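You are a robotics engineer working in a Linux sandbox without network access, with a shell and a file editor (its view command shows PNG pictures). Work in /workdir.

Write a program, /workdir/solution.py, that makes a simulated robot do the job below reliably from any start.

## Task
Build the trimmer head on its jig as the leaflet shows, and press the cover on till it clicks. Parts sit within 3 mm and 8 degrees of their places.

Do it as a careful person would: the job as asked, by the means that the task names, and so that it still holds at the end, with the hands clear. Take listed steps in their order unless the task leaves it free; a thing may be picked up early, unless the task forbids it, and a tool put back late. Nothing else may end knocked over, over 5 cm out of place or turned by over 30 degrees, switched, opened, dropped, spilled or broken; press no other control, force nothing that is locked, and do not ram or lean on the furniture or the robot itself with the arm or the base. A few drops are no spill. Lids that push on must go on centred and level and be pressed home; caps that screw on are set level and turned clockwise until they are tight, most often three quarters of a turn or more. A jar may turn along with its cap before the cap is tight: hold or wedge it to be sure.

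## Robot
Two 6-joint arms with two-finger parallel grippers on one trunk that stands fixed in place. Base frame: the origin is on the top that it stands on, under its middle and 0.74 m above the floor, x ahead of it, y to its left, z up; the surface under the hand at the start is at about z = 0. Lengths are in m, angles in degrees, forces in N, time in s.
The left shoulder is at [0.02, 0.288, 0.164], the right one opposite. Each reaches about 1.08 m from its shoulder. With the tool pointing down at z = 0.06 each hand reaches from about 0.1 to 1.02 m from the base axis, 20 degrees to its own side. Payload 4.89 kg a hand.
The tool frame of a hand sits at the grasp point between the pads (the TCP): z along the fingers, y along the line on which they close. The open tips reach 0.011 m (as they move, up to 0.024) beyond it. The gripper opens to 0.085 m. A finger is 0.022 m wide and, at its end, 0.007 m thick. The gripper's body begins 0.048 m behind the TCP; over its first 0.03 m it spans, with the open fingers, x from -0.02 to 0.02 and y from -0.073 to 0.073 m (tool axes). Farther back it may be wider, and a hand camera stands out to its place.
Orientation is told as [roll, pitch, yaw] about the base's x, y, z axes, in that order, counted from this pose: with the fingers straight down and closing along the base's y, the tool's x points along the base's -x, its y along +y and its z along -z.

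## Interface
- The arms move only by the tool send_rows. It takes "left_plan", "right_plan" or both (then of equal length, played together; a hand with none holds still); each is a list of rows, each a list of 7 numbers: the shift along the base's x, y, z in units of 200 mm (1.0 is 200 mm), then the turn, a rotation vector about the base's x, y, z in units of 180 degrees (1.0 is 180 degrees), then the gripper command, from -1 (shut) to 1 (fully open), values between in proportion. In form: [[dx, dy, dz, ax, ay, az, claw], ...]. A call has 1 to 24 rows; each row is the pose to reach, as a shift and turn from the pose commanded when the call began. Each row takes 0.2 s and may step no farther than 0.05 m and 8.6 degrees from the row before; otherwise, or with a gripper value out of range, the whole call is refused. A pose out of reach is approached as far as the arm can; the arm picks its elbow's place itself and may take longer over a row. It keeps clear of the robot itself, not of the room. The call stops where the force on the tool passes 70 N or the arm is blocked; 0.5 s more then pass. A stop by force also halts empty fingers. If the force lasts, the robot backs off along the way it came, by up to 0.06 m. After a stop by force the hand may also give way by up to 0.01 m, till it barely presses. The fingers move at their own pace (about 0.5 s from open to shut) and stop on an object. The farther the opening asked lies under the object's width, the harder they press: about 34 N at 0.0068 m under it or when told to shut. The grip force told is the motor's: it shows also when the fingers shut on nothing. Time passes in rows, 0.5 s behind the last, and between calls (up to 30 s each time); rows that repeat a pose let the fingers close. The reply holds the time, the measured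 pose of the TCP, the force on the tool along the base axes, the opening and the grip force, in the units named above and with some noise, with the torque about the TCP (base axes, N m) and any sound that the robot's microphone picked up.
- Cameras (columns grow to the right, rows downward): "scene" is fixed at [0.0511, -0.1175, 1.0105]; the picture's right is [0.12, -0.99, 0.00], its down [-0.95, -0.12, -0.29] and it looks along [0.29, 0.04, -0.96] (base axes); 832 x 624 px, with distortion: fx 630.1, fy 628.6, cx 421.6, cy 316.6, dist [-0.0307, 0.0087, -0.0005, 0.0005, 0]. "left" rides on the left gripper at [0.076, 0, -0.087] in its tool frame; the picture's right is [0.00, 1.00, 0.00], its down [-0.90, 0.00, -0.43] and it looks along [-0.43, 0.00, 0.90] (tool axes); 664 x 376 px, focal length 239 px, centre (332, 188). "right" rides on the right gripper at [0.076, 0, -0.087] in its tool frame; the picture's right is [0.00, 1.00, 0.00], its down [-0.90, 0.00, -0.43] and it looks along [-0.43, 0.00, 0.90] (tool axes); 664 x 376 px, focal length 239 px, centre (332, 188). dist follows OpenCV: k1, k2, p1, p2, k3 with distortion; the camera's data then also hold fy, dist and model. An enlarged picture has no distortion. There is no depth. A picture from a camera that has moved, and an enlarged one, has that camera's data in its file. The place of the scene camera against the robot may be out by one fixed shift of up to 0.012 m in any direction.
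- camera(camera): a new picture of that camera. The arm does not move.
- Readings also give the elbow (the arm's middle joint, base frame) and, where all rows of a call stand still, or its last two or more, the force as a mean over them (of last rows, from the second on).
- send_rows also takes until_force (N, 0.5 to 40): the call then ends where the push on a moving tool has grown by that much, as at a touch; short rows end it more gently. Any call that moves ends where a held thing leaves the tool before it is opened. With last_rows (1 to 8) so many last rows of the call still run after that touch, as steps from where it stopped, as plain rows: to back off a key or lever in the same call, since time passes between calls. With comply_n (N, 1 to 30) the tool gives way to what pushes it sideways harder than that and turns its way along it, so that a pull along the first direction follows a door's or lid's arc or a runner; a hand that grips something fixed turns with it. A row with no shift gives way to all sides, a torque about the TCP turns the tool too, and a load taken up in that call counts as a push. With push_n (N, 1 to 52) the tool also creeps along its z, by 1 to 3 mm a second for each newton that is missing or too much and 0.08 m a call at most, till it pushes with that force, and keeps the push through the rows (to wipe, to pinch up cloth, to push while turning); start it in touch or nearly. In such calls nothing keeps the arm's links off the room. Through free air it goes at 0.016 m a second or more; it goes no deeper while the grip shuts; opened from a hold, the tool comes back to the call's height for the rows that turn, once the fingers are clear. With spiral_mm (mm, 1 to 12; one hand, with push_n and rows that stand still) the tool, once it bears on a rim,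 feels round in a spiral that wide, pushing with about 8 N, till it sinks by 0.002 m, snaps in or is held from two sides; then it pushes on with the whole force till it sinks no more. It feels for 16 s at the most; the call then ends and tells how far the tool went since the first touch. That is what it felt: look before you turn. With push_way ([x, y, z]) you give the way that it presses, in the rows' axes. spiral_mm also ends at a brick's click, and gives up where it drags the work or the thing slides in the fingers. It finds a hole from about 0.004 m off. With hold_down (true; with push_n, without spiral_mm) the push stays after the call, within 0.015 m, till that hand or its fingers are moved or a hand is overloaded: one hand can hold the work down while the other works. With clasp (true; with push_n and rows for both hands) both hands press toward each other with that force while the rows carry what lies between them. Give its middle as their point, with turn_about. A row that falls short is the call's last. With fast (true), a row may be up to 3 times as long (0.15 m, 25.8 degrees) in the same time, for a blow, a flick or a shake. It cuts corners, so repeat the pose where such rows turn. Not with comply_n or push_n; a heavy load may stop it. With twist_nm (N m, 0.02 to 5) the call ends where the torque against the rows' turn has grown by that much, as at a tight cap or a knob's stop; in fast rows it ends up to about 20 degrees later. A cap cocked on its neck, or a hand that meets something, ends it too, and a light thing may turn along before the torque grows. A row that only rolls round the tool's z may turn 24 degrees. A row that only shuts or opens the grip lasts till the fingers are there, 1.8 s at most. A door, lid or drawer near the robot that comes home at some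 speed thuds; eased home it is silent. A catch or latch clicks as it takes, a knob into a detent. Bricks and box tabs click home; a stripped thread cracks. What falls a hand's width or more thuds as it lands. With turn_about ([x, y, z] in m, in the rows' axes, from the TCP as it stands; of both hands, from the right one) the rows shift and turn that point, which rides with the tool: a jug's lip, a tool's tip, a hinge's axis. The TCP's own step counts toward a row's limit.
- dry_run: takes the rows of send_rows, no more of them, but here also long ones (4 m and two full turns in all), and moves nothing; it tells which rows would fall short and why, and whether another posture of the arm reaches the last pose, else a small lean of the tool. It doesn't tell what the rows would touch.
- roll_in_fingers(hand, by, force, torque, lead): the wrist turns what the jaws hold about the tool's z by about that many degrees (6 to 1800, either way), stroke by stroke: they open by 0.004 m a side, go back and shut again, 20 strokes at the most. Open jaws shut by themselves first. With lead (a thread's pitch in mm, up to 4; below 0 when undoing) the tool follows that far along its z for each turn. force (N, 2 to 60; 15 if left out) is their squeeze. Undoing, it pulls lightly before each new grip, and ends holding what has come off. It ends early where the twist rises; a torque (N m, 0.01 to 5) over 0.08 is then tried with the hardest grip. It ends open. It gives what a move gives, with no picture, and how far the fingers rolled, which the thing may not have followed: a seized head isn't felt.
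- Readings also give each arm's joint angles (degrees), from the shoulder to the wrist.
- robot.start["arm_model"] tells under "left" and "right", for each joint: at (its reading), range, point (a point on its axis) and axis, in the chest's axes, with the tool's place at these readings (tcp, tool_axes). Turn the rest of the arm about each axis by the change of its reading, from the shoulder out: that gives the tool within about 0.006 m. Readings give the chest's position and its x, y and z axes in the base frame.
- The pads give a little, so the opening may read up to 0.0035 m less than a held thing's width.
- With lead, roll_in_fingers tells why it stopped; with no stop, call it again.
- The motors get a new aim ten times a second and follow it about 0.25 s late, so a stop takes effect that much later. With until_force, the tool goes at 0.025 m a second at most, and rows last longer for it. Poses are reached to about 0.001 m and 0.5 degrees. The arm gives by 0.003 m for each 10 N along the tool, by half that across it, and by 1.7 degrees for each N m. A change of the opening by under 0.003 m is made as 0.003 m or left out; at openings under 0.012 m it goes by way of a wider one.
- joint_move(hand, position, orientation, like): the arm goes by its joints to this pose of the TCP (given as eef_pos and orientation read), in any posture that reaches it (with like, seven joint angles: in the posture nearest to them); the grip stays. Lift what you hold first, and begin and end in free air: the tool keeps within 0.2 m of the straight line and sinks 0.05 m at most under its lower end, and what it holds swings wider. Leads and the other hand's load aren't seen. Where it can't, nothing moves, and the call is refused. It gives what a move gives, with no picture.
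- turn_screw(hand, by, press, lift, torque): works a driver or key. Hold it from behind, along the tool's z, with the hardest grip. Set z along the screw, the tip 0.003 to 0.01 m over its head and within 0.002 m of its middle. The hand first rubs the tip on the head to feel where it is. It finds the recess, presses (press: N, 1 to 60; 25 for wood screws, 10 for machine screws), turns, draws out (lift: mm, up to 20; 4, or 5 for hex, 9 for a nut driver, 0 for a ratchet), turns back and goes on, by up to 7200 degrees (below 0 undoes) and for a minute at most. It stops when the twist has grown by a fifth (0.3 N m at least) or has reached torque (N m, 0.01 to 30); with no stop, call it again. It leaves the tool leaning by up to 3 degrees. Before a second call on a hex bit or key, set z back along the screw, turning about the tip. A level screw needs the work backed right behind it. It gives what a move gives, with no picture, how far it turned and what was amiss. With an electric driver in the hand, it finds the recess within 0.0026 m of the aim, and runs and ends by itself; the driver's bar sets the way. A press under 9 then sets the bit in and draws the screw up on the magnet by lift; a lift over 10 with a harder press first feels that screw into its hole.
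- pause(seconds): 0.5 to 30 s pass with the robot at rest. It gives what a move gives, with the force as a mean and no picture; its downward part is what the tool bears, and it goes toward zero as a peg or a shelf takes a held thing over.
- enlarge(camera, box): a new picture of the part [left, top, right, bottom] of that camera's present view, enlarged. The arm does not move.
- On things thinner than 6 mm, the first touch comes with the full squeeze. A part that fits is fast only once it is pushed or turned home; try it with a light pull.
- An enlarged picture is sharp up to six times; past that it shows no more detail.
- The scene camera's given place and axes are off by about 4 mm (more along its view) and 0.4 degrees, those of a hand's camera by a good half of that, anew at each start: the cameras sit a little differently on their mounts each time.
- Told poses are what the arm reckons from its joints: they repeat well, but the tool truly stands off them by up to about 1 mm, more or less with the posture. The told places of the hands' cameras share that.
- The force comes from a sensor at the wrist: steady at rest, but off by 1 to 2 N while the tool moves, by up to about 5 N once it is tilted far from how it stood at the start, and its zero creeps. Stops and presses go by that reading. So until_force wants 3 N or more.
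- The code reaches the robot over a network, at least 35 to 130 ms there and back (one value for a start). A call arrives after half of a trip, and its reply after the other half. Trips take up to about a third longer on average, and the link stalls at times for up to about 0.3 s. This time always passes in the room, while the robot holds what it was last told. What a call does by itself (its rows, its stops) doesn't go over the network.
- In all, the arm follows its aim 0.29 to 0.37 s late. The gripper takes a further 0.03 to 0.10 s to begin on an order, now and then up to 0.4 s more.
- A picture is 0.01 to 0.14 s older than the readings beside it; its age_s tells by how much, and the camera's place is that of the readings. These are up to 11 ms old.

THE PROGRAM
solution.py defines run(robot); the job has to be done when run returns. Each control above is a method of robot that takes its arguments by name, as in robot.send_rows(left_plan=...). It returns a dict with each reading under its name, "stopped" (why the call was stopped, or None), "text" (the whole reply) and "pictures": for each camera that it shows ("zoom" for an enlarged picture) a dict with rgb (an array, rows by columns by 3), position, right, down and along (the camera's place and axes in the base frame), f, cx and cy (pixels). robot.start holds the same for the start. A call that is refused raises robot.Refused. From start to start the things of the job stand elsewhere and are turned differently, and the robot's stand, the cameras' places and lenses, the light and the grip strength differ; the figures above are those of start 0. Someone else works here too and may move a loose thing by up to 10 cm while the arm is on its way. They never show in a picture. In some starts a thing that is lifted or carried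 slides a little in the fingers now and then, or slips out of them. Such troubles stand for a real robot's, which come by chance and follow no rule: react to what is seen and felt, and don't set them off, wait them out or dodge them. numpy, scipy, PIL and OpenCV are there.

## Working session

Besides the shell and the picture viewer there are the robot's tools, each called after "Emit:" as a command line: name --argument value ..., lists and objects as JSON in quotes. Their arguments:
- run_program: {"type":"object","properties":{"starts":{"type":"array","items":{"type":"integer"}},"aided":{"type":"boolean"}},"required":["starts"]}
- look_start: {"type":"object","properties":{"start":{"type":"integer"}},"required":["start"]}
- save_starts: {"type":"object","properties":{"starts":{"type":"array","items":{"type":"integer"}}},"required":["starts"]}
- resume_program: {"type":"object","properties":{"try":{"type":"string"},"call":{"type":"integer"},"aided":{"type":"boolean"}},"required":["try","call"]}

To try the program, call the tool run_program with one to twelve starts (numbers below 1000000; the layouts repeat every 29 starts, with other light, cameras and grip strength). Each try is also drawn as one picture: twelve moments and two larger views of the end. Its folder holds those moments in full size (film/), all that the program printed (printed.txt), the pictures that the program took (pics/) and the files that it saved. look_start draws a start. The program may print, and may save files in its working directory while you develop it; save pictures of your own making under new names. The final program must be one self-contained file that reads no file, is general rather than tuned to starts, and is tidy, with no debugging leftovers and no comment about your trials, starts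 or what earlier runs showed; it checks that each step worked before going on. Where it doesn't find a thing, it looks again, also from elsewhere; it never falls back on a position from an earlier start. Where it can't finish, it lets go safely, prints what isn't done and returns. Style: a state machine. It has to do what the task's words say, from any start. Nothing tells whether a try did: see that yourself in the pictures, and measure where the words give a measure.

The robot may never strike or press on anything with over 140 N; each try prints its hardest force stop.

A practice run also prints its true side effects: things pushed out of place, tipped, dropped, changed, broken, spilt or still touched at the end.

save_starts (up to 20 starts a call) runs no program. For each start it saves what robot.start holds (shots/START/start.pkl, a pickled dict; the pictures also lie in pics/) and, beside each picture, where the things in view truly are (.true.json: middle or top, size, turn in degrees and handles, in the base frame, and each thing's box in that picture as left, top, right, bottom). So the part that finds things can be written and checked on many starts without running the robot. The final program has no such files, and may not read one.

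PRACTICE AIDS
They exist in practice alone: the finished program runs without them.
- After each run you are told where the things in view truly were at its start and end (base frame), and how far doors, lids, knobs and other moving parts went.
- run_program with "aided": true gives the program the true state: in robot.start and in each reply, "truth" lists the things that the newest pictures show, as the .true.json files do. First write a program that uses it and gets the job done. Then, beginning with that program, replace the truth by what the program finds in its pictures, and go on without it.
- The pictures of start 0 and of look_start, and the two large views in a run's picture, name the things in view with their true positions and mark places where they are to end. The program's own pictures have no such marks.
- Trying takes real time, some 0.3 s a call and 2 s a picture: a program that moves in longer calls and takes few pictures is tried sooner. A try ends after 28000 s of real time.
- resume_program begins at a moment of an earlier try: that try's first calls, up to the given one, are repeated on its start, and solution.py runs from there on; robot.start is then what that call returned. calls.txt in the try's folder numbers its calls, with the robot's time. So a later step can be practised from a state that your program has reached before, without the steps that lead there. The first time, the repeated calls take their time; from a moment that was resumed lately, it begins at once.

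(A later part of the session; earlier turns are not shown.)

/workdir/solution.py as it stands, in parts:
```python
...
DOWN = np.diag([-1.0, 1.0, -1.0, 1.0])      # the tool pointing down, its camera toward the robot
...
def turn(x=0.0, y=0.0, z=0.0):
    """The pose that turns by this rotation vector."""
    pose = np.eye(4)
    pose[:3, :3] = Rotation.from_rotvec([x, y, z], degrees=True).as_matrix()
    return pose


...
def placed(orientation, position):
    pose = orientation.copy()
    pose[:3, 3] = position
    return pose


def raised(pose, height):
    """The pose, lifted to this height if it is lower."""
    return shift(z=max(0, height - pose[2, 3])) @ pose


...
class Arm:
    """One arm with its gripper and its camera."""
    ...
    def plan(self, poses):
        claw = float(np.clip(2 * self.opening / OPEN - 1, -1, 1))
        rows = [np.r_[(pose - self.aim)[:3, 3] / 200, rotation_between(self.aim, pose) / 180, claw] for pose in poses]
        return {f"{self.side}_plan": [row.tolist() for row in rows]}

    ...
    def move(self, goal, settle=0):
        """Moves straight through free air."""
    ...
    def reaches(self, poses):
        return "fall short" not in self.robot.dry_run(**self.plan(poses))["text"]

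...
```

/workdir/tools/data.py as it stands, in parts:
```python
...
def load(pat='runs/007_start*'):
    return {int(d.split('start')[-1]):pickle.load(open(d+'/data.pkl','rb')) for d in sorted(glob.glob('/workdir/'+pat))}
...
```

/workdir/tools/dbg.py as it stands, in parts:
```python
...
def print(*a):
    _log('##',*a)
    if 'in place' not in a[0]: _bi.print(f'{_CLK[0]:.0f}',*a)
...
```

```bash
cd /workdir && cat src/70_builder.py; cat tools/dbg.py
```

```text
# ---------------------------------------------------------------- state machine

VIEWPOINTS = [(335, 190, 520), (230, 260, 430), (440, 230, 480), (330, 400, 450)]   # of the left camera
PARKING = (380, 400, 330)                                                           # of the left TCP
TRAVEL_FLOOR = 50       # no loose part stands taller
MOST_SETBACKS = 10      # for one part
MOST_PRESS = 60


class State(Enum):
    RISE = auto()
    SEARCH = auto()
    INSPECT = auto()
    GRASP = auto()
    SET_DOWN = auto()
    INSERT = auto()
    PRESS = auto()
    RELEASE = auto()
    CHECK = auto()
    RECOVER = auto()
    FINISH = auto()
    END = auto()


class Builder:
    """Each state is a method that returns the next state, or raises a Setback."""

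    def __init__(self, robot):
        self.robot = robot
        self.arms = [Arm(robot, "left"), Arm(robot, "right")]
        self.bench = Bench()
        self.setbacks = dict.fromkeys([*self.bench.parts, None], 0)
        self.stand_up = False
        self.clicked = False

    @property
    def part(self):
        """The part whose turn it is."""
        return next((part for part in self.bench.parts if not part.seated), None)

    def run(self):
        state = State.RISE
        while state is not State.END:
            if self.setbacks[self.part] >= MOST_SETBACKS:
                state = State.FINISH
            try:
                state = getattr(self, state.name.lower())()
            except (Setback, self.robot.Refused) as setback:
                print(f"{state.name.lower()}: {setback}")
                self.setbacks[self.part] += 1
                state = State.RECOVER

    # ------------------------------------------------------------ moving and seeing

    def obstacles(self, arm):
        return self.bench.obstacles(arm.load.part if arm.load else None)

    def hover(self, arm, pose, hull=None):
        """The pose, lifted till the hand and its load are clear of all that may be there."""
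        obstacles = self.obstacles(arm) + [plane(TRAVEL_FLOOR)]
        return clear_of(obstacles, pose, arm.hull() if hull is None else hull, 15 if arm.load else 10)

    def route(self, arm, goal):
        """Up, across at the lowest height that is clear, and down to the goal."""
        hull, height = arm.hull(), 0
        for pose in [arm.aim, *way(arm.aim, goal, 10, 5)]:
            clear = self.hover(arm, raised(pose, height), hull)
            if clear[2, 3] > pose[2, 3]:
                height = max(height, clear[2, 3])
        return [raised(arm.aim, height), raised(goal, height), goal]

    def travel(self, arm, goal):
        for corner in self.route(arm, goal)[:2]:
            if not close(corner, arm.aim, 3, 2) and not close(corner, goal, 3, 2):
                arm.move(corner)
        arm.move(goal, settle=2)

    def park(self, arm):
        goal = placed(DOWN, np.multiply(PARKING, [1, arm.sign, 1]))
        if distance(arm.aim, goal) > 5:
            self.travel(arm, goal)

    def look_down_on(self, point):
        """Brings the empty hand to where its camera has a close view of this point."""
        self.travel(self.arm, self.hover(self.arm, placed(DOWN, point + 85 * UP), gripper_points(OPEN)))
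        self.arm.set_fingers(OPEN)

    def adopt(self, part, pose):
        """Takes a fitted pose for the part's own, in the usual one of its like turns."""
        if part.kind.small and pose[2, 2] < 0:
            pose = pose @ about(part.shape.middle, turn(x=180))
        if part.kind is JIG and pose[0, 0] < 0:
            pose = pose @ turn(z=180)
        part.pose = pose

    def identify(self, arm, part, point, span):
        """The best fit of the part within the span of a point, however it may lie."""
        shape = part.shape
        view = replace(arm.look(point, shape.reach + span, self.bench.blockers(part, point)), in_sight=0.75)
        fits = [Fit(LEVEL, 0.0)]
        for floor in [10] if part.kind is JIG else self.bench.floors(part, point, span):
            guesses = [placed(orientation, view.ground(view.project(point), floor + height)) @ shift(*-shape.middle)
                       for height, orientation in part.kind.rests]
            fit = locate(view, shape, guesses, span, part.kind.freedom)
            if self.bench.has_room(part, shape.middle_at(fit.pose)):
                fits.append(fit)
        return max(fits, key=lambda fit: fit.score)

    def track(self, part, pose, freedom, span=6):
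        """Fits the part close to a pose that it is thought to have; tells whether it is there."""
        middle = part.shape.middle_at(pose)
        view = self.arm.look(middle, part.shape.reach + span, self.bench.blockers(part, middle))
        spins = range(0, 360, 60) if part.kind is SPRING else [0]
        fit = locate(view, part.shape, [pose @ turn(z=spin) for spin in spins], span, freedom)
        if fit.score >= 0.8 * part.kind.sure:
            self.adopt(part, fit.pose)
        return fit.score >= 0.8 * part.kind.sure

    def sight_load(self):
        """Measures how the held part sits in the fingers now. The distance of a small part is hard
        to tell, so till it has missed its seat it is taken to have slid straight down, if at all."""
        arm, load = self.arm, self.arm.load
        shape = load.part.shape
        guesses = [arm.pose @ shift(z=sag) @ load.taken for sag in np.arange(-3, 12.1, 0.5)]
        middle = shape.middle_at(guesses[len(guesses) // 3])
        view = arm.look(middle, shape.reach + 10)
        near = view.around(middle, shape.reach + 16, shape.detail)
        sunk = max(guesses, key=lambda guess: support(near, shape, guess))
        straight = refine(near, shape, sunk, sunk, (0.05, 0.3, 2, 0.3, 0.3, 1), arm.pose, (2, 1.5, 1.5))
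        free = locate(view, shape, guesses[::6], 6, (1.5, 0.5, 1.5, 1.5, 6, 5), arm.pose, level=False)
        doubt = 0.17 if load.part.kind.small and not load.misses else 0
        fit = free if free.score > straight.score + doubt else straight
        if fit.score >= 0.7 * load.part.kind.sure:
            load.pose, load.part.pose = inv(arm.pose) @ fit.pose, fit.pose

    def seating_pose(self):
        """The tool pose that puts the held part on its seat, with the hand turned least."""
        part, held = self.part, self.arm.load.pose
        seat = part.seat
        seat = placed(swing(seat[:3, 2], UP) @ seat, seat[:3, 3])
        poses = [seat @ turn(z=spin) @ inv(held) for spin in range(0, 360, 3 if part.kind.round else 180)]
        return min(poses, key=lambda pose: angle(pose, DOWN))

    def let_go(self):
        arm = self.arm
        part, arm.load = arm.load.part, None
        arm.set_fingers(arm.width + 10)
        lowest = apply(arm.aim, arm.hull())[:, 2].min()
        arm.move(shift(z=part.points[:, 2].max() + 12 - lowest) @ arm.aim)

    def scan(self, arms):
        """Finds the missing things that these cameras can see from where they are."""
        bench = self.bench
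        overviews = [(arm, Overview(arm.look_wide())) for arm in arms]
        for part in sorted([bench.jig, *bench.parts], key=lambda part: (part.kind.small, part.kind is EYELET)):
            if part.pose is not None or part is not bench.jig and bench.jig.pose is None:
                continue
            count, span = 6 if part.kind.small else 3, 12 + 0.35 * part.shape.radius
            spots = [(merit, arm, point, span) for arm, overview in overviews
                     for merit, point in overview.spots(part, bench, count)]
            spots.sort(key=lambda spot: -spot[0])
            if part.last_seen is not None:
                spots += [(0, arm, point, 50) for point in (bench.jig.middle, part.last_seen * [1, 1, 0] + 20 * UP)
                          for arm in arms]
            best = Fit(LEVEL, 0.0)
            for _, arm, point, span in spots:
                if best.score < part.kind.sure + 0.1:
                    best = max(best, self.identify(arm, part, point, span), key=lambda fit: fit.score)
            if best.score >= part.kind.sure:
                self.adopt(part, best.pose)
            if part is bench.jig and part.pose is not None:
                edge = np.vstack([overview.paper_edge(part) for _, overview in overviews])
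                if len(edge):
                    slope, foot = theilslopes(edge[:, 0], edge[:, 1], method="joint")[:2]
                    bench.leaflet = leaning_sheet(foot, slope)

    def tick_off(self):
        print(f"the {self.part.name} is in place")
        self.part.seated = True
        return self.next_part()

    def next_part(self):
        if self.part is None:
            return State.FINISH
        return State.SEARCH if self.part.pose is None else State.INSPECT

    # ------------------------------------------------------------ states

    def rise(self):
        """Lifts both hands over the leaflet."""
        for arm in self.arms:
            arm.move(raised(arm.aim, 350))
        return State.SEARCH

    def search(self):
        for x, y, z in VIEWPOINTS:
            arms = []
            for arm in sorted(self.arms, key=lambda arm: arm is not self.arm):
                orientation = turn(y=11) @ DOWN
                goal = placed(orientation, [x, arm.sign * y, z] - apply(orientation, arm.mount[:3, 3]))
                if arm.reaches([goal]):
                    self.travel(arm, goal)
                    arm.set_fingers(OPEN)
                    arms.append(arm)
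                    if not arm.calibrated:
                        arm.calibrate()
            self.scan(arms)
            if self.part.pose is not None:
                return State.INSPECT
        self.setbacks[self.part] += 2
        raise Setback(f"the {self.part.name if self.bench.jig.pose is not None else 'jig'} is nowhere to be seen")

    def inspect(self):
        """Takes a close look at the part with the hand on its side."""
        part = self.part
        near, far = sorted(self.arms, key=lambda arm: -arm.sign * part.middle[1])
        if self.setbacks[part] % 4 == 3 and abs(part.middle[1]) < 150:
            near, far = far, near
        self.arm = near
        self.park(far)
        self.look_down_on(part.middle)
        fit = self.identify(near, part, part.middle, 16)
        if fit.score < part.kind.sure:
            part.lose()
            raise Setback(f"the {part.name} is not where it was")
        self.adopt(part, fit.pose)
        return self.tick_off() if part.on_seat and (part.kind is not COVER or self.clicked) else State.GRASP

    def grasp(self):
        part, arm = self.part, self.arm
        options = grips(part, self.bench.obstacles(part))
        grip = next((grip for grip in options[:24] if arm.reaches(self.route(arm, grip.tool))), None)
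        if grip is None:
            raise Setback(f"the {part.name} is out of reach")
        start = part.middle
        lowest = apply(grip.tool, gripper_points(grip.width))[:, 2].min()
        arm.set_fingers(grip.opening)
        self.travel(arm, self.hover(arm, shift(z=part.points[:, 2].max() + 12 - lowest) @ grip.tool))
        if not self.track(part, part.pose, part.kind.freedom) or norm(part.middle - start) > 5:
            raise Setback(f"the {part.name} has been moved")
        tool = placed(grip.tool, grip.tool[:3, 3] + part.middle - start)
        start = part.middle
        arm.move(raised(tool, arm.aim[2, 3]))
        if not arm.feel(tool) and distance(arm.pose, tool) > 2.5:
            raise Setback(f"the fingers met something on their way down to the {part.name}")
        if not self.track(part, part.pose, part.kind.freedom) or norm(part.middle - start) > 3:
            raise Setback(f"the {part.name} is not between the fingers")
        held = inv(arm.pose) @ part.pose
        arm.set_fingers(SHUT)
        if abs(arm.width - grip.width) > 3:
            arm.set_fingers(grip.opening)
            raise Setback(f"the fingers shut to {arm.width:.0f} mm on the {part.name}")
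        held = shift(y=-part.shape.middle_at(held)[1]) @ held
        arm.load = Load(part, held, held, arm.width)
        self.stand_up = grip.purpose == "stand up"
        return State.INSERT if grip.purpose == "fit" else State.SET_DOWN

    def set_down(self):
        """Puts the held part on a free spot, to be taken anew from there."""
        arm = self.arm
        options = parking_poses(arm, self.bench, self.stand_up)
        goal = next((goal for goal in options[:30] if arm.reaches(self.route(arm, goal))), None)
        if goal is None:
            raise Setback("there is no free spot in reach")
        self.travel(arm, shift(z=15) @ goal)
        arm.feel(shift(z=-4) @ goal)
        self.let_go()
        self.setbacks[self.part] += 1
        return State.INSPECT

    def insert(self):
        """Lowers the part onto its seat and tells from the height of the touch whether it went in."""
        part, arm = self.part, self.arm
        self.travel(arm, self.hover(arm, self.seating_pose()))
        self.sight_load()
        self.track(part.base, part.base.pose, (1, 1, 0.3, 0.3, 0.3, 1), 3)
        goal = self.seating_pose()
        arm.move(raised(goal, arm.aim[2, 3]))
        touched = not arm.feel(shift(z=-6) @ goal)
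        short = part.pose[2, 3] - part.seat[2, 3]
        if not touched or short > (4 if part.kind in (SPRING, COVER) else 2.5):
            arm.load.misses += 1
            raise Setback(f"the {part.name} stopped {short:.1f} mm from its seat")
        return State.PRESS if part.kind is COVER else State.RELEASE

    def press(self):
        """Pushes the cover down, a little harder each time, till it clicks."""
        arm, load = self.arm, self.arm.load
        start, rest = arm.aim, arm.force[2]
        while not load.clicked and arm.force[2] - rest < MOST_PRESS and distance(arm.aim, start) < 35:
            if not arm.follow(way(arm.aim, shift(z=-2) @ arm.aim, 1.5)):
                break
        self.clicked = load.clicked
        arm.follow(way(arm.aim, placed(start, [*start[:2, 3], arm.pose[2, 3]]), 4))
        if not load.clicked:
            load.misses += 1
            raise Setback("the cover did not click")
        return State.RELEASE

    def release(self):
        self.let_go()
        return State.CHECK

    def check(self):
        """Makes sure from above that the part sits where it should."""
        part = self.part
        self.look_down_on(part.middle)
        if not self.track(part, part.seat, (10, 10, 1, 3, 3, 30)) or not part.on_seat:
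            raise Setback(f"the {part.name} is not on its seat")
        return self.tick_off()

    def recover(self):
        """Backs off upward and takes the step up again."""
        arm, load = self.arm, self.arm.load
        if load and load.clicked and load.part.kind is COVER:
            return State.RELEASE
        arm.move(self.hover(arm, arm.aim))
        if load:
            return State.SET_DOWN if self.stand_up or lean(load.part.pose) > 45 or load.misses > 1 else State.INSERT
        return self.next_part()

    def finish(self):
        """Lets go of anything held, clears the hands away and says what is not done."""
        steps = [self.set_down] if self.arm.load else []
        for step in steps + [lambda arm=arm: self.park(arm) for arm in self.arms]:
            try:
                step()
            except (Setback, self.robot.Refused) as setback:
                print(f"finish: {setback}")
        missing = [part.name for part in self.bench.parts if not part.seated]
        print(f"not done: {', '.join(missing)}" if missing else "the head is built and its cover has clicked")
        return State.END


def run(robot):
    Builder(robot).run()


# ---- dev wrapper (never part of the final file)
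import pickle as _pk, time as _tm, builtins as _bi, traceback as _tb
_LOG=open('log.txt','w'); _FITS=[]; _CLK=[0]; _TRUTH=[None]
np.set_printoptions(precision=1,suppress=True,linewidth=250)
def _log(*a): _bi.print(f'{_CLK[0]:6.1f}',*a,file=_LOG,flush=True)
def print(*a):
    _log('##',*a)
    if 'in place' not in a[0]: _bi.print(f'{_CLK[0]:.0f}',*a)
def _ps(T): return f"{T[:3,3]} rv{rotation_between(LEVEL,T)}"
def _ts(T): return f"{T[:3,3]} rv{rotation_between(DOWN,T)}"
_NAMES={id(k.shape):n for n,k in dict(jig=JIG,housing=HOUSING,eyelet=EYELET,spring=SPRING,spool=SPOOL,knob=KNOB,cover=COVER).items()}
_locate=locate
def locate(view,shape,guesses,span,freedom,axes=LEVEL,level=True):
    f=_locate(view,shape,guesses,span,freedom,axes,level); n=_NAMES.get(id(shape),'fingers'); who=sys._getframe(1).f_code.co_name
    _log(f'   fit#{len(_FITS)} {who} {n} {f.score:.2f} mid{shape.middle_at(f.pose)} lean {lean(f.pose):.1f} yaw {heading(f.pose[:3,0]):.1f} d{shape.middle_at(f.pose)-shape.middle_at(guesses[0])}')
    _FITS.append(dict(t=_CLK[0],who=who,name=n,img=cv2.imencode('.png',view.rgb)[1],camera=view.camera,focal=view.focal,centre=view.centre,
        blockers=[(_NAMES.get(id(s),round(2*float(np.abs(s.edges[:,1]).min()),2)),p) for s,p in view.blockers],guesses=np.array(guesses),span=span,freedom=freedom,axes=axes,level=level,pose=f.pose,score=f.score,width=2*float(np.abs(shape.edges[:,1]).min())))
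    return f
import sys
_send=Arm.send
def _send2(self,poses,**o):
    rb=self.robot; orig=rb.send_rows; box={}
    class P:
        def __getattr__(s,k): return getattr(rb,k)
        def send_rows(s,**k): r=box['r']=orig(**k); _CLK[0]=r['clock']; return r
    self.robot=P()
    try: return _send(self,poses,**o)
    finally:
        self.robot=rb; r=box.get('r')
        if r: _log(f"   {self.side[0]} n{len(poses)} {o or ''} at {_ts(self.pose)} err{self.pose[:3,3]-poses[-1][:3,3]} w {self.width:.1f} F{self.force}",r['stopped'] or '',[x for x in r['text'].split('\n') if x and not x.startswith(('left','right','chest','clock','stopped','truth'))] or '')
Arm.send=_send2
_reach=Arm.reaches
def _reach2(self,poses):
    ok=_reach(self,poses)
    if not ok: _log('   unreachable',_ts(poses[-1]),self.robot.dry_run(**self.plan(poses))['text'][:200])
    return ok
Arm.reaches=_reach2
for _s in State:
    if _s is State.END: continue
    def _w(f,n):
        def g(self):
            if _CLK[0]>900 and n!='FINISH': _bi.print('DEV CAP'); return State.FINISH
            _log(n,self.part.name if self.part else '',self.arm.side,f'cpu {_tm.process_time():.0f}'); return f(self)
        return g
    setattr(Builder,_s.name.lower(),_w(getattr(Builder,_s.name.lower()),_s.name))
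_sl=Builder.sight_load
def _sl2(self):
    _sl(self); l=self.arm.load; S=l.part.shape
    _log('   load',l.part.name,'taken',S.middle_at(l.taken),'slid',S.middle_at(l.pose)-S.middle_at(l.taken),'turned',rotation_between(l.taken,l.pose))
Builder.sight_load=_sl2
_grips=grips
def grips(p,o):
    g=_grips(p,o); _log('   grips',[(round(float(x.cost),1),x.purpose,x.opening,_ts(x.tool)) for x in g[:2]]); return g
_run=run
def run(robot):
    try: _run(robot)
    except Exception: _log(_tb.format_exc()); raise
    finally: _pk.dump(_FITS,open('fits.pkl','wb'))
```

```bash
cd /workdir && sed -n 60,125p runs/010_start98/log.txt | cut -c1-330
```

```text
  50.4 ## insert: the housing stopped 6.2 mm from its seat
  50.4 RECOVER housing left cpu 22
  51.4    l n1  at [325.8  99.8 104.7] rv[-0.1  0.1  0.1] err[-0.5 -0.1  0.1] w 14.1 F[ 0.  -0.9 -1.2]  
  51.4 INSERT housing left cpu 22
  52.8    l n3  at [326.   99.8 104.7] rv[-0.1  0.1  0.1] err[ 0.2 -0.   0.2] w 14.1 F[ 0.1 -0.7 -1.1]  
  52.8    fit#37 sight_load housing 0.61 mid[325.6  99.8  85.3] lean 0.2 yaw 90.0 d[-0.  0. -3.]
  52.8    load housing taken [ 0.3  0.  19.5] slid [ 0.   0.1 -0. ] turned [-0.1  0.   0. ]
  52.8    fit#38 track jig 0.68 mid[325.6 100.1  28.2] lean 0.2 yaw -0.1 d[ 0.1  0.3 -0.1]
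  54.6    l n1  at [325.9  99.8 104.7] rv[-0.1  0.1  0.1] err[ 0.  -0.3  0.2] w 14.1 F[ 0.1 -0.8 -1. ]  
  57.2    l n9 {'until_force': 6} at [326.1 100.4  77. ] rv[-0.1  0.1  0.1] err[0.2 0.3 5.9] w 14.1 F[-0.5 -0.3  1.8] stopped in row 9 (left hand): the force on the tool changed by as much as was asked; the commanded pose now lies on the row's line, as far along as the tool got 
  57.2 RELEASE housing left cpu 22
  58.6    l n2  at [326.1 100.4  77. ] rv[-0.1 -0.   0.1] err[0. 0. 0.] w 23.5 F[-0.2 -0.1  1. ]  
  59.5    l n1  at [325.1 100.3 113.5] rv[-0.1 -0.   0.1] err[-1.  -0.1 -0.3] w 23.5 F[-0.1 -0.3  0.1]  
  59.5 CHECK housing left cpu 22
  60.9    l n3  at [325.4 100.1 142.6] rv[-0.1  0.1  0.1] err[-0.3 -0.3  0. ] w 23.5 F[0.2 0.1 0.3]  
  62.5    l n2  at [325.5 100.1 142.5] rv[-0.1  0.1  0.1] err[-0.1 -0.2 -0.1] w 85.1 F[0.1 0.2 0.3]  
  62.5    fit#39 track housing 0.61 mid[325.6 100.1  57.5] lean 0.2 yaw 90.1 d[ 0.1 -0.1 -0.2]
  62.5 ## the housing is in place
  62.5 INSPECT first eyelet left cpu 22
  65.3    l n9  at [277.9 368.9 106.1] rv[0.3 0.  0.1] err[-0.4 -0.5 -0. ] w 85.1 F[0.1 0.6 0.2]  
  65.3    fit#40 identify eyelet 0.81 mid[277.2 369.1  21.1] lean 0.4 yaw 41.7 d[-1.3 -0.3  0.4]
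  65.3 GRASP first eyelet left cpu 23
  65.3    grips [(0.4, 'fit', 30, '[277.2 369.1  40.6] rv[  0.   -0.  -48.3]'), (1.0, 'fit', 23, '[277.2 369.1  40.6] rv[  0.   -0.  -48.3]')]
  65.3    unreachable [277.2 369.1  40.6] rv[  0.   -0.  -48.3] left hand would fall short: row 3 (row 3: the arm would meet the robot's body; short by 0.015 m and 0.0 degrees; no clear posture reaches the last pose from here; it does with the tool turned by [-10.
  65.3    unreachable [277.2 369.1  40.6] rv[  0.   -0.  -48.3] left hand would fall short: row 3 (row 3: the arm would meet the robot's body; short by 0.015 m and 0.0 degrees; no clear posture reaches the last pose from here; it does with the tool turned by [-10.
  65.3    unreachable [277.2 369.1  46.1] rv[  0.   -0.  -48.3] left hand would fall short: row 3 (row 3: the arm would meet the robot's body; short by 0.009 m and 0.0 degrees; no clear posture reaches the last pose from here; it does with the tool turned by [-10.
  65.3    unreachable [277.2 369.1  40.6] rv[  0.   -0.  -48.3] left hand would fall short: row 3 (row 3: the arm would meet the robot's body; short by 0.015 m and 0.0 degrees; no clear posture reaches the last pose from here; it does with the tool turned by [-10.
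  65.3    unreachable [277.2 369.1  46.1] rv[  0.   -0.  -48.3] left hand would fall short: row 3 (row 3: the arm would meet the robot's body; short by 0.009 m and 0.0 degrees; no clear posture reaches the last pose from here; it does with the tool turned by [-10.
  65.3    unreachable [277.2 369.1  40.6] rv[ -0.   -0.  131.7] left hand would fall short: row 3 (row 3: the arm would meet the robot's body; short by 0.014 m and 0.0 degrees; no clear posture reaches the last pose from here; it does with the tool turned by [10.0
  65.3    unreachable [277.2 369.1  46.1] rv[  0.   -0.  -48.3] left hand would fall short: row 3 (row 3: the arm would meet the robot's body; short by 0.009 m and 0.0 degrees; no clear posture reaches the last pose from here; it does with the tool turned by [-10.
  65.3    unreachable [277.2 369.1  40.6] rv[ -0.   -0.  131.7] left hand would fall short: row 3 (row 3: the arm would meet the robot's body; short by 0.014 m and 0.0 degrees; no clear posture reaches the last pose from here; it does with the tool turned by [10.0
  65.3    unreachable [277.2 369.1  46.1] rv[ -0.   -0.  131.7] left hand would fall short: row 3 (row 3: the arm would meet the robot's body; short by 0.008 m and 0.0 degrees; no clear posture reaches the last pose from here; it does with the tool turned by [10.0
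  65.3    unreachable [277.2 369.1  40.6] rv[ -0.   -0.  131.7] left hand would fall short: row 3 (row 3: the arm would meet the robot's body; short by 0.014 m and 0.0 degrees; no clear posture reaches the last pose from here; it does with the tool turned by [10.0
  65.3    unreachable [277.2 369.1  46.1] rv[ -0.   -0.  131.7] left hand would fall short: row 3 (row 3: the arm would meet the robot's body; short by 0.008 m and 0.0 degrees; no clear posture reaches the last pose from here; it does with the tool turned by [10.0
  65.3    unreachable [277.2 369.1  46.1] rv[ -0.   -0.  131.7] left hand would fall short: row 3 (row 3: the arm would meet the robot's body; short by 0.008 m and 0.0 degrees; no clear posture reaches the last pose from here; it does with the tool turned by [10.0
  65.3    unreachable [277.2 369.1  40.4] rv[-0.  -0.  41.7] left hand would fall short: row 2, 3 (row 2: the arm would meet the robot's body; short by 0.018 m and 21.0 degrees; no clear posture reaches the last pose from here; it does with the tool turned by [
  65.3    unreachable [277.2 369.1  40.4] rv[-0.  -0.  41.7] left hand would fall short: row 2, 3 (row 2: the arm would meet the robot's body; short by 0.018 m and 21.0 degrees; no clear posture reaches the last pose from here; it does with the tool turned by [
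  65.3    unreachable [277.2 369.1  45.9] rv[-0.  -0.  41.7] left hand would fall short: row 2, 3 (row 2: the arm would meet the robot's body; short by 0.018 m and 21.0 degrees; no clear posture reaches the last pose from here; it does with the tool turned by [
  65.3    unreachable [277.2 369.1  40.4] rv[-0.  -0.  41.7] left hand would fall short: row 2, 3 (row 2: the arm would meet the robot's body; short by 0.018 m and 21.0 degrees; no clear posture reaches the last pose from here; it does with the tool turned by [
  65.3    unreachable [277.2 369.1  45.9] rv[-0.  -0.  41.7] left hand would fall short: row 2, 3 (row 2: the arm would meet the robot's body; short by 0.018 m and 21.0 degrees; no clear posture reaches the last pose from here; it does with the tool turned by [
  65.3    unreachable [277.2 369.1  45.9] rv[-0.  -0.  41.7] left hand would fall short: row 2, 3 (row 2: the arm would meet the robot's body; short by 0.018 m and 21.0 degrees; no clear posture reaches the last pose from here; it does with the tool turned by [
  65.3    unreachable [277.2 369.1  40.4] rv[   0.    -0.  -138.3] left hand would fall short: row 3 (row 3: the arm would meet the robot's body; short by 0.014 m and 0.0 degrees; no clear posture reaches the last pose from here; it does with the tool turned by [11.0
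  65.3    unreachable [277.2 369.1  40.4] rv[   0.    -0.  -138.3] left hand would fall short: row 3 (row 3: the arm would meet the robot's body; short by 0.014 m and 0.0 degrees; no clear posture reaches the last pose from here; it does with the tool turned by [11.0
  65.3    unreachable [277.2 369.1  45.9] rv[   0.    -0.  -138.3] left hand would fall short: row 3 (row 3: the arm would meet the robot's body; short by 0.008 m and 0.0 degrees; no clear posture reaches the last pose from here; it does with the tool turned by [11.0
  65.3    unreachable [277.2 369.1  40.4] rv[   0.    -0.  -138.3] left hand would fall short: row 3 (row 3: the arm would meet the robot's body; short by 0.014 m and 0.0 degrees; no clear posture reaches the last pose from here; it does with the tool turned by [11.0
  65.3    unreachable [277.2 369.1  45.9] rv[   0.    -0.  -138.3] left hand would fall short: row 3 (row 3: the arm would meet the robot's body; short by 0.008 m and 0.0 degrees; no clear posture reaches the last pose from here; it does with the tool turned by [11.0
  65.3    unreachable [277.2 369.1  45.9] rv[   0.    -0.  -138.3] left hand would fall short: row 3 (row 3: the arm would meet the robot's body; short by 0.008 m and 0.0 degrees; no clear posture reaches the last pose from here; it does with the tool turned by [11.0
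  65.3 ## grasp: the first eyelet is out of reach
  65.3 RECOVER first eyelet left cpu 24
  72.1    l n1  at [277.9 368.9 106.1] rv[0.3 0.  0.1] err[-0.3 -0.3 -0. ] w 85.1 F[0.2 0.5 0.5]  
  72.1 INSPECT first eyelet left cpu 24
  73.5    l n3  at [277.9 368.9 106.1] rv[0.3 0.  0.1] err[ 0.7 -0.2 -0. ] w 85.1 F[0.2 0.4 0.5]  
  73.5    fit#41 identify eyelet 0.82 mid[277.2 369.1  21.1] lean 0.4 yaw 41.7 d[-0.2 -0.   0.4]
  73.5 GRASP first eyelet left cpu 25
  73.5    grips [(0.4, 'fit', 30, '[277.2 369.1  40.6] rv[  0.   -0.  -48.3]'), (1.0, 'fit', 23, '[277.2 369.1  40.6] rv[  0.   -0.  -48.3]')]
  73.5    unreachable [277.2 369.1  40.6] rv[  0.   -0.  -48.3] left hand would fall short: row 3 (row 3: the arm would meet the robot's body; short by 0.015 m and 0.0 degrees; no clear posture reaches the last pose from here; it does with the tool turned by [-10.
  73.5    unreachable [277.2 369.1  40.6] rv[  0.   -0.  -48.3] left hand would fall short: row 3 (row 3: the arm would meet the robot's body; short by 0.015 m and 0.0 degrees; no clear posture reaches the last pose from here; it does with the tool turned by [-10.
  73.5    unreachable [277.2 369.1  46.1] rv[  0.   -0.  -48.3] left hand would fall short: row 3 (row 3: the arm would meet the robot's body; short by 0.009 m and 0.0 degrees; no clear posture reaches the last pose from here; it does with the tool turned by [-10.
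  73.5    unreachable [277.2 369.1  40.6] rv[  0.   -0.  -48.3] left hand would fall short: row 3 (row 3: the arm would meet the robot's body; short by 0.015 m and 0.0 degrees; no clear posture reaches the last pose from here; it does with the tool turned by [-10.
  73.5    unreachable [277.2 369.1  46.1] rv[  0.   -0.  -48.3] left hand would fall short: row 3 (row 3: the arm would meet the robot's body; short by 0.009 m and 0.0 degrees; no clear posture reaches the last pose from here; it does with the tool turned by [-10.
  73.5    unreachable [277.2 369.1  40.6] rv[ -0.   -0.  131.7] left hand would fall short: row 3 (row 3: the arm would meet the robot's body; short by 0.014 m and 0.0 degrees; no clear posture reaches the last pose from here; it does with the tool turned by [10.0
  73.5    unreachable [277.2 369.1  46.1] rv[  0.   -0.  -48.3] left hand would fall short: row 3 (row 3: the arm would meet the robot's body; short by 0.009 m and 0.0 degrees; no clear posture reaches the last pose from here; it does with the tool turned by [-10.
  73.5    unreachable [277.2 369.1  40.6] rv[ -0.   -0.  131.7] left hand would fall short: row 3 (row 3: the arm would meet the robot's body; short by 0.014 m and 0.0 degrees; no clear posture reaches the last pose from here; it does with the tool turned by [10.0
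  73.5    unreachable [277.2 369.1  46.1] rv[ -0.   -0.  131.7] left hand would fall short: row 3 (row 3: the arm would meet the robot's body; short by 0.009 m and 0.0 degrees; no clear posture reaches the last pose from here; it does with the tool turned by [10.0
  73.5    unreachable [277.2 369.1  40.6] rv[ -0.   -0.  131.7] left hand would fall short: row 3 (row 3: the arm would meet the robot's body; short by 0.014 m and 0.0 degrees; no clear posture reaches the last pose from here; it does with the tool turned by [10.0
  73.5    unreachable [277.2 369.1  46.1] rv[ -0.   -0.  131.7] left hand would fall short: row 3 (row 3: the arm would meet the robot's body; short by 0.009 m and 0.0 degrees; no clear posture reaches the last pose from here; it does with the tool turned by [10.0
```

```bash
cd /workdir; ls runs/010_start98; grep -n "dry_run" runs/010_start98/calls.txt | head -3 | cut -c1-900
```

```text
calls.txt
film
film.png
fits.pkl
log.txt
pics
printed.txt
solution.py
5:5 2.4 s dry_run
8:8 4.8 s dry_run
37:37 33.4 s dry_run
```

```bash
cd /workdir && sed -n 55,85p runs/010_start98/calls.txt | cut -c1-100; cat devlib.py | head -40; python - <<'E'
import pickle
s=pickle.load(open('shots/0/start.pkl','rb'))
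import json
print(json.dumps(s['arm_model']['left'],indent=0)[:2500].replace('\n',' '))
E
```

```text
55 54.6 s send_rows
56 57.2 s send_rows
57 58.6 s send_rows
58 59.5 s send_rows
59 60.9 s send_rows
60 62.5 s send_rows
61 62.6 s enlarge
62 65.3 s send_rows
63 65.4 s enlarge
64 66.3 s dry_run
65 66.4 s dry_run
66 66.5 s dry_run
67 66.5 s dry_run
68 66.6 s dry_run
69 66.7 s dry_run
70 66.8 s dry_run
71 66.9 s dry_run
72 67.0 s dry_run
73 67.1 s dry_run
74 67.2 s dry_run
75 67.3 s dry_run
76 67.4 s dry_run
77 67.5 s dry_run
78 67.6 s dry_run
79 67.7 s dry_run
80 67.8 s dry_run
81 67.9 s dry_run
82 68.1 s dry_run
83 68.2 s dry_run
84 68.3 s dry_run
85 68.4 s dry_run
import numpy as np, cv2, pickle
from scipy.spatial.transform import Rotation as Rot
R0=np.diag([-1.,1,-1])
def rpy(r=0,p=0,y=0): return Rot.from_euler('xyz',[r,p,y],degrees=True).as_matrix()@R0
class Dev:
    def __init__(s,robot):
        s.r=robot; s.last=robot.start; s.g={h:float(np.clip(robot.start[h+'_width']/0.0425-1,-1,1)) for h in('left','right')}; s.pics=[]
        for h in s.g:
            if robot.start[h+'_grip_force']>5: s.g[h]=-1
    def pose(s,h): return np.array(s.last[h+'_eef_pos']), rpy(*s.last[h+'_orientation'])
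    def send(s,h,rows,**k):
        s.last=s.r.send_rows(**{h+'_plan':[[float(x) for x in r] for r in rows]},**k); return s.last
    def move(s,h,p=None,R=None,w=None,step=0.04,ang=7.5,hold=1,**k):
        if w is not None: s.g[h]=float(np.clip(w/0.0425-1,-1,1))
        while True:
            p0,Ra=s.pose(h)
            d=np.zeros(3) if p is None else np.array(p)-p0
            rv=np.zeros(3) if R is None else Rot.from_matrix(R@Ra.T).as_rotvec(degrees=True)
            n=max(1,int(np.ceil(max(np.linalg.norm(d)/step,np.linalg.norm(rv)/ang))))
            m=min(n,24-hold)
            rows=[[*(d*i/n/0.2),*(rv*i/n/180),s.g[h]] for i in range(1,m+1)]
            if m==n: rows+=rows[-1:]*hold
            r=s.send(h,rows,**k)
            if r['stopped']: print('stopped',r['stopped']); return r
            if m==n: return r
    def grip(s,h,w,n=4):
        s.g[h]=float(np.clip(w/0.0425-1,-1,1))
        return s.send(h,[[0]*6+[s.g[h]]]*n)
    def show(s,h,tag=''):
        l=s.last
        print(tag,'t',l['clock'],'p',l[h+'_eef_pos'],'o',l[h+'_orientation'],'F',l[h+'_contact_force'],'T',l[h+'_torque'],'w',l[h+'_width'],'g',l[h+'_grip_force'],'stop',l['stopped'],[x for x in l['text'].split('\n') if not x.startswith(('left','right','chest','clock'))])
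    def cam(s,h):
        r=s.r.camera(camera=h); return r['pictures'][h]
    def zoom(s,h,P,rad,pic=None):
        pic=pic or s.cam(h)
        d=np.array(P)-pic['position']; z=d@pic['along']
        u=pic['cx']+pic['f']*(d@pic['right'])/z; v=pic['cy']+pic['f']*(d@pic['down'])/z; q=pic['f']*rad/z
        H,W=pic['rgb'].shape[:2]
        box=[max(0,u-q),max(0,v-q),min(W,u+q),min(H,v+q)]
        return s.r.enlarge(camera=h,box=[int(round(b)) for b in box])['pictures']['zoom']
{ "at": [ 16.87, 7.62, 0.0, 85.99, 93.64, 90.03, 16.77 ], "range": [ [ -170.0, 170.0 ], [ -95.0, 112.0 ], [ 0.0, 0.0 ], [ 2.0, 164.0 ], [ -66.0, 273.0 ], [ -170.0, 170.0 ], [ -175.0, 175.0 ] ], "point": [ [ 0.06, 0.42, 0.0 ], [ 0.0199, 0.2879, 0.0 ], [ 0.0199, 0.2879, 0.0 ], [ 0.1119, 0.3969, 0.4213 ], [ 0.4863, 0.2834, 0.3966 ], [ 0.4495, 0.1619, 0.3966 ], [ 0.5452, 0.1329, 0.2966 ] ], "axis": [ [ 0.0, 0.0, -1.0 ], [ 0.2902, 0.957, 0.0 ], [ 0.0, 0.0, 0.0 ], [ 0.2902, 0.957, 0.0 ], [ -0.2902, -0.957, 0.0 ], [ 0.957, -0.2902, 0.0005 ], [ -0.0007, -0.0004, 1.0 ] ], "slides": [ false, false, false, false, false, false, false ], "tcp": [ 0.5453, 0.1329, 0.1546 ], "tool_axes": [ [ -1.0, 0.0018, -0.0007 ], [ 0.0018, 1.0, 0.0004 ], [ 0.0007, 0.0004, -1.0 ] ] }
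```

View /workdir/runs/010_start98/film.png

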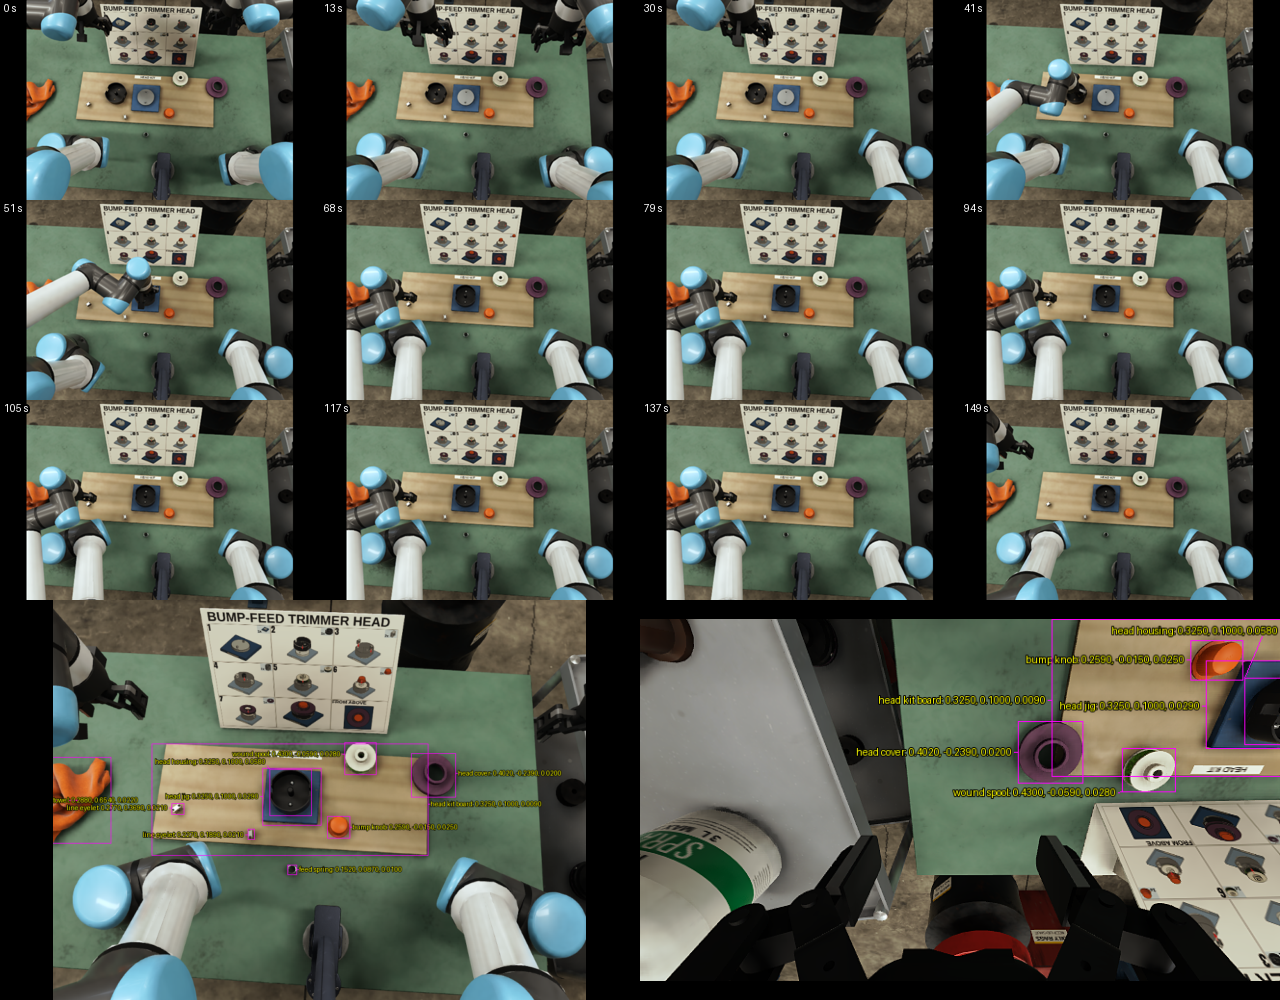

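```bash
cd /workdir && cat src/[0-6]*.py > solution.py && cat >> solution.py <<'E'

def run(robot):
    L,R=Arm(robot,'left'),Arm(robot,'right')
    out=open('log.txt','w')
    def P(*a): print(*a,file=out,flush=True)
    g=placed(turn(z=-48)@DOWN,(277,369,40))
    P(robot.dry_run(**L.plan([raised(g,106),g]))['text'])
    for z in (30,42):
        P('z',z,'rows x=120..360; columns y=160..520; letters: yaw -90,-45,0,45,90')
        for x in range(120,361,40):
            line=[]
            for y in range(160,521,60):
                s=''
                for yaw in (-90,0,90):
                    g=placed(turn(z=yaw)@DOWN,(x,y,z))
                    s+='o' if L.reaches([raised(L.aim,150),raised(g,150),g]) else 'X'
                line.append(s)
            P(x,' '.join(line))
    for ax,ay in ((10,0),(-10,0),(0,10),(0,-10),(0,20),(0,-20),(20,0),(-20,0)):
        g=placed(turn(z=-48)@turn(x=ax,y=ay)@DOWN,(277,369,40))
        P(ax,ay,robot.dry_run(**L.plan([raised(g,106),g]))['text'][:100])
    g=placed(turn(z=-48)@DOWN,(277,369,40))
    P('right, left here',robot.dry_run(**R.plan([raised(R.aim,350),raised(g,350),g]))['text'])
    L.move(raised(L.aim,330))
    for park in ((380,400,330),(380,650,330),(200,750,330)):
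        L.move(placed(DOWN,park))
        for yaw in (-48,0,42,90,132):
            g=placed(turn(z=yaw)@DOWN,(277,369,40))
            P('right',park,yaw,robot.dry_run(**R.plan([placed(R.aim,(380,-400,150)),raised(g,150),g]))['text'][:300])
E
```

```text
(no output)
```

Emit:
resume_program --try "010_start98" --call 62

```text
start 98: the program ran to its end; ended at 102 s after 325 calls; force stops 0; side effects: none; picture: runs/011_start98/film.png
truly, at the start (base frame, m): head housing middle [0.337, 0.243, 0.03], turned -108.0 degrees; line eyelet middle [0.277, 0.369, 0.021], turned 42.0 degrees; line eyelet middle [0.227, 0.189, 0.021], turned -80.0 degrees; feed spring middle [0.152, 0.087, 0.01], turned -109.0 degrees; wound spool middle [0.43, -0.059, 0.028], turned 155.0 degrees; bump knob middle [0.259, -0.015, 0.025], turned 135.0 degrees; head cover middle [0.402, -0.239, 0.02], turned -46.0 degrees; head leaflet middle [0.597, 0.088, 0.133], turned -89.0 degrees; head jig middle [0.325, 0.1, 0.029], turned -90.0 degrees; head kit board middle [0.325, 0.1, 0.009], turned -90.0 degrees
truly, at the end (base frame, m): head housing middle [0.325, 0.1, 0.058], turned -90.0 degrees; line eyelet middle [0.277, 0.369, 0.021], turned 42.0 degrees; line eyelet middle [0.227, 0.189, 0.021], turned -80.0 degrees; feed spring middle [0.152, 0.087, 0.01], turned -109.0 degrees; wound spool middle [0.43, -0.059, 0.028], turned 155.0 degrees; bump knob middle [0.259, -0.015, 0.025], turned 135.0 degrees; head cover middle [0.402, -0.239, 0.02], turned -46.0 degrees; towel middle [0.288, 0.654, 0.022], its own corners [[0.257, 0.736, 0.003], [0.18, 0.659, 0.008], [0.399, 0.598, 0.003], [0.345, 0.724, 0.021]], 25% lying open
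```

```bash
cd /workdir && cat runs/011_start98/log.txt
```

```text
left hand would fall short: row 2 (row 2: the arm would meet the robot's body; short by 0.015 m and 0.0 degrees; no clear posture reaches the last pose from here; it does with the tool turned by [-10.0, 11.0, 0.0] degrees about the base axes)
z 30 rows x=120..360; columns y=160..520; letters: yaw -90,-45,0,45,90
120 ooo XXX XXX XXX XXX XXX XXX
160 ooo XXX XXX XXX XXX XXX XXX
200 ooo XXX XXX XXX XXX XXX XXX
240 ooo ooo XXX XXX XXX XXX XXX
280 ooo ooo ooo XXX XXX XXX XXX
320 ooo ooo ooo ooo ooo ooo ooo
360 ooo ooo ooo ooo ooo ooo ooo
z 42 rows x=120..360; columns y=160..520; letters: yaw -90,-45,0,45,90
120 ooo XXX XXX XXX XXX XXX XXX
160 ooo XXX XXX XXX XXX XXX XXX
200 ooo ooo XXX XXX XXX XXX XXX
240 ooo ooo XXX XXX XXX XXX XXX
280 ooo ooo ooo oXX XXX XXX ooo
320 ooo ooo ooo ooo ooo ooo ooo
360 ooo ooo ooo ooo ooo ooo ooo
10 0 left hand would fall short: row 2 (row 2: the arm would meet the robot's body; short by 0.05 m and 0
-10 0 every row is in reach
0 10 every row is in reach
0 -10 left hand would fall short: row 1, 2 (row 1: the arm would meet the robot's body; short by 0.0 m and
0 20 every row is in reach
0 -20 left hand would fall short: row 1, 2 (row 1: the arm would meet the robot's body; short by 0.001 m a
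20 0 left hand would fall short: row 1, 2 (row 1: the arm would meet the robot's body; short by 0.0 m and
-20 0 every row is in reach
right, left here right hand would fall short: row 2, 3 (row 2: the arm would meet the other arm; short by 0.071 m and 4.0 degrees; no clear posture reaches the last pose from here; it does with the tool turned by [2.0, 30.0, 0.0] degrees about the base axes)
right (380, 400, 330) -48 right hand would fall short: row 2, 3 (row 2: the arm would meet the other arm; short by 0.02 m and 1.0 degrees; another posture of the arm reaches the last pose)
right (380, 400, 330) 0 right hand would fall short: row 2, 3 (row 2: the arm would meet the other arm; short by 0.02 m and 0.0 degrees; another posture of the arm reaches the last pose)
right (380, 400, 330) 42 right hand would fall short: row 2, 3 (row 2: the arm would meet the other arm; short by 0.02 m and 1.0 degrees; another posture of the arm reaches the last pose)
right (380, 400, 330) 90 right hand would fall short: row 2, 3 (row 2: the arm would meet the other arm; short by 0.02 m and 2.0 degrees; another posture of the arm reaches the last pose)
right (380, 400, 330) 132 right hand would fall short: row 2, 3 (row 2: the arm would meet the other arm; short by 0.02 m and 3.0 degrees; another posture of the arm reaches the last pose)
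right (380, 650, 330) -48 right hand would fall short: row 2, 3 (row 2: the arm would meet the other arm; short by 0.153 m and 9.0 degrees; no clear posture reaches the last pose from here; it does with the tool turned by [2.0, 30.0, 0.0] degrees about the base axes)
right (380, 650, 330) 0 right hand would fall short: row 2, 3 (row 2: the arm would meet the other arm; short by 0.127 m and 0.0 degrees; no clear posture reaches the last pose from here)
right (380, 650, 330) 42 right hand would fall short: row 2, 3 (row 2: the arm would meet the other arm; short by 0.133 m and 7.0 degrees; no clear posture reaches the last pose from here; it does with the tool turned by [2.0, 30.0, 0.0] degrees about the base axes)
right (380, 650, 330) 90 right hand would fall short: row 2, 3 (row 2: the arm would meet the other arm; short by 0.133 m and 15.0 degrees; no clear posture reaches the last pose from here)
right (380, 650, 330) 132 right hand would fall short: row 2, 3 (row 2: the arm would meet the other arm; short by 0.089 m and 15.0 degrees; no clear posture reaches the last pose from here; it does with the tool turned by [2.0, 30.0, 0.0] degrees about the base axes)
right (200, 750, 330) -48 right hand would fall short: row 2, 3 (row 2: the arm would meet the other arm; short by 0.115 m and 7.0 degrees; no clear posture reaches the last pose from here)
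right (200, 750, 330) 0 right hand would fall short: row 2, 3 (row 2: the arm would meet the other arm; short by 0.086 m and 0.0 degrees; no clear posture reaches the last pose from here)
right (200, 750, 330) 42 right hand would fall short: row 2, 3 (row 2: the arm would meet the other arm; short by 0.105 m and 5.0 degrees; no clear posture reaches the last pose from here)
right (200, 750, 330) 90 right hand would fall short: row 2, 3 (row 2: the arm would meet the other arm; short by 0.08 m and 10.0 degrees; no clear posture reaches the last pose from here; it does with the tool turned by [21.0, 21.0, 0.0] degrees about the base axes)
right (200, 750, 330) 132 right hand would fall short: row 2, 3 (row 2: the arm would meet the other arm; short by 0.08 m and 13.0 degrees; no clear posture reaches the last pose from here; it does with the tool turned by [2.0, 30.0, 0.0] degrees about the base axes)
```

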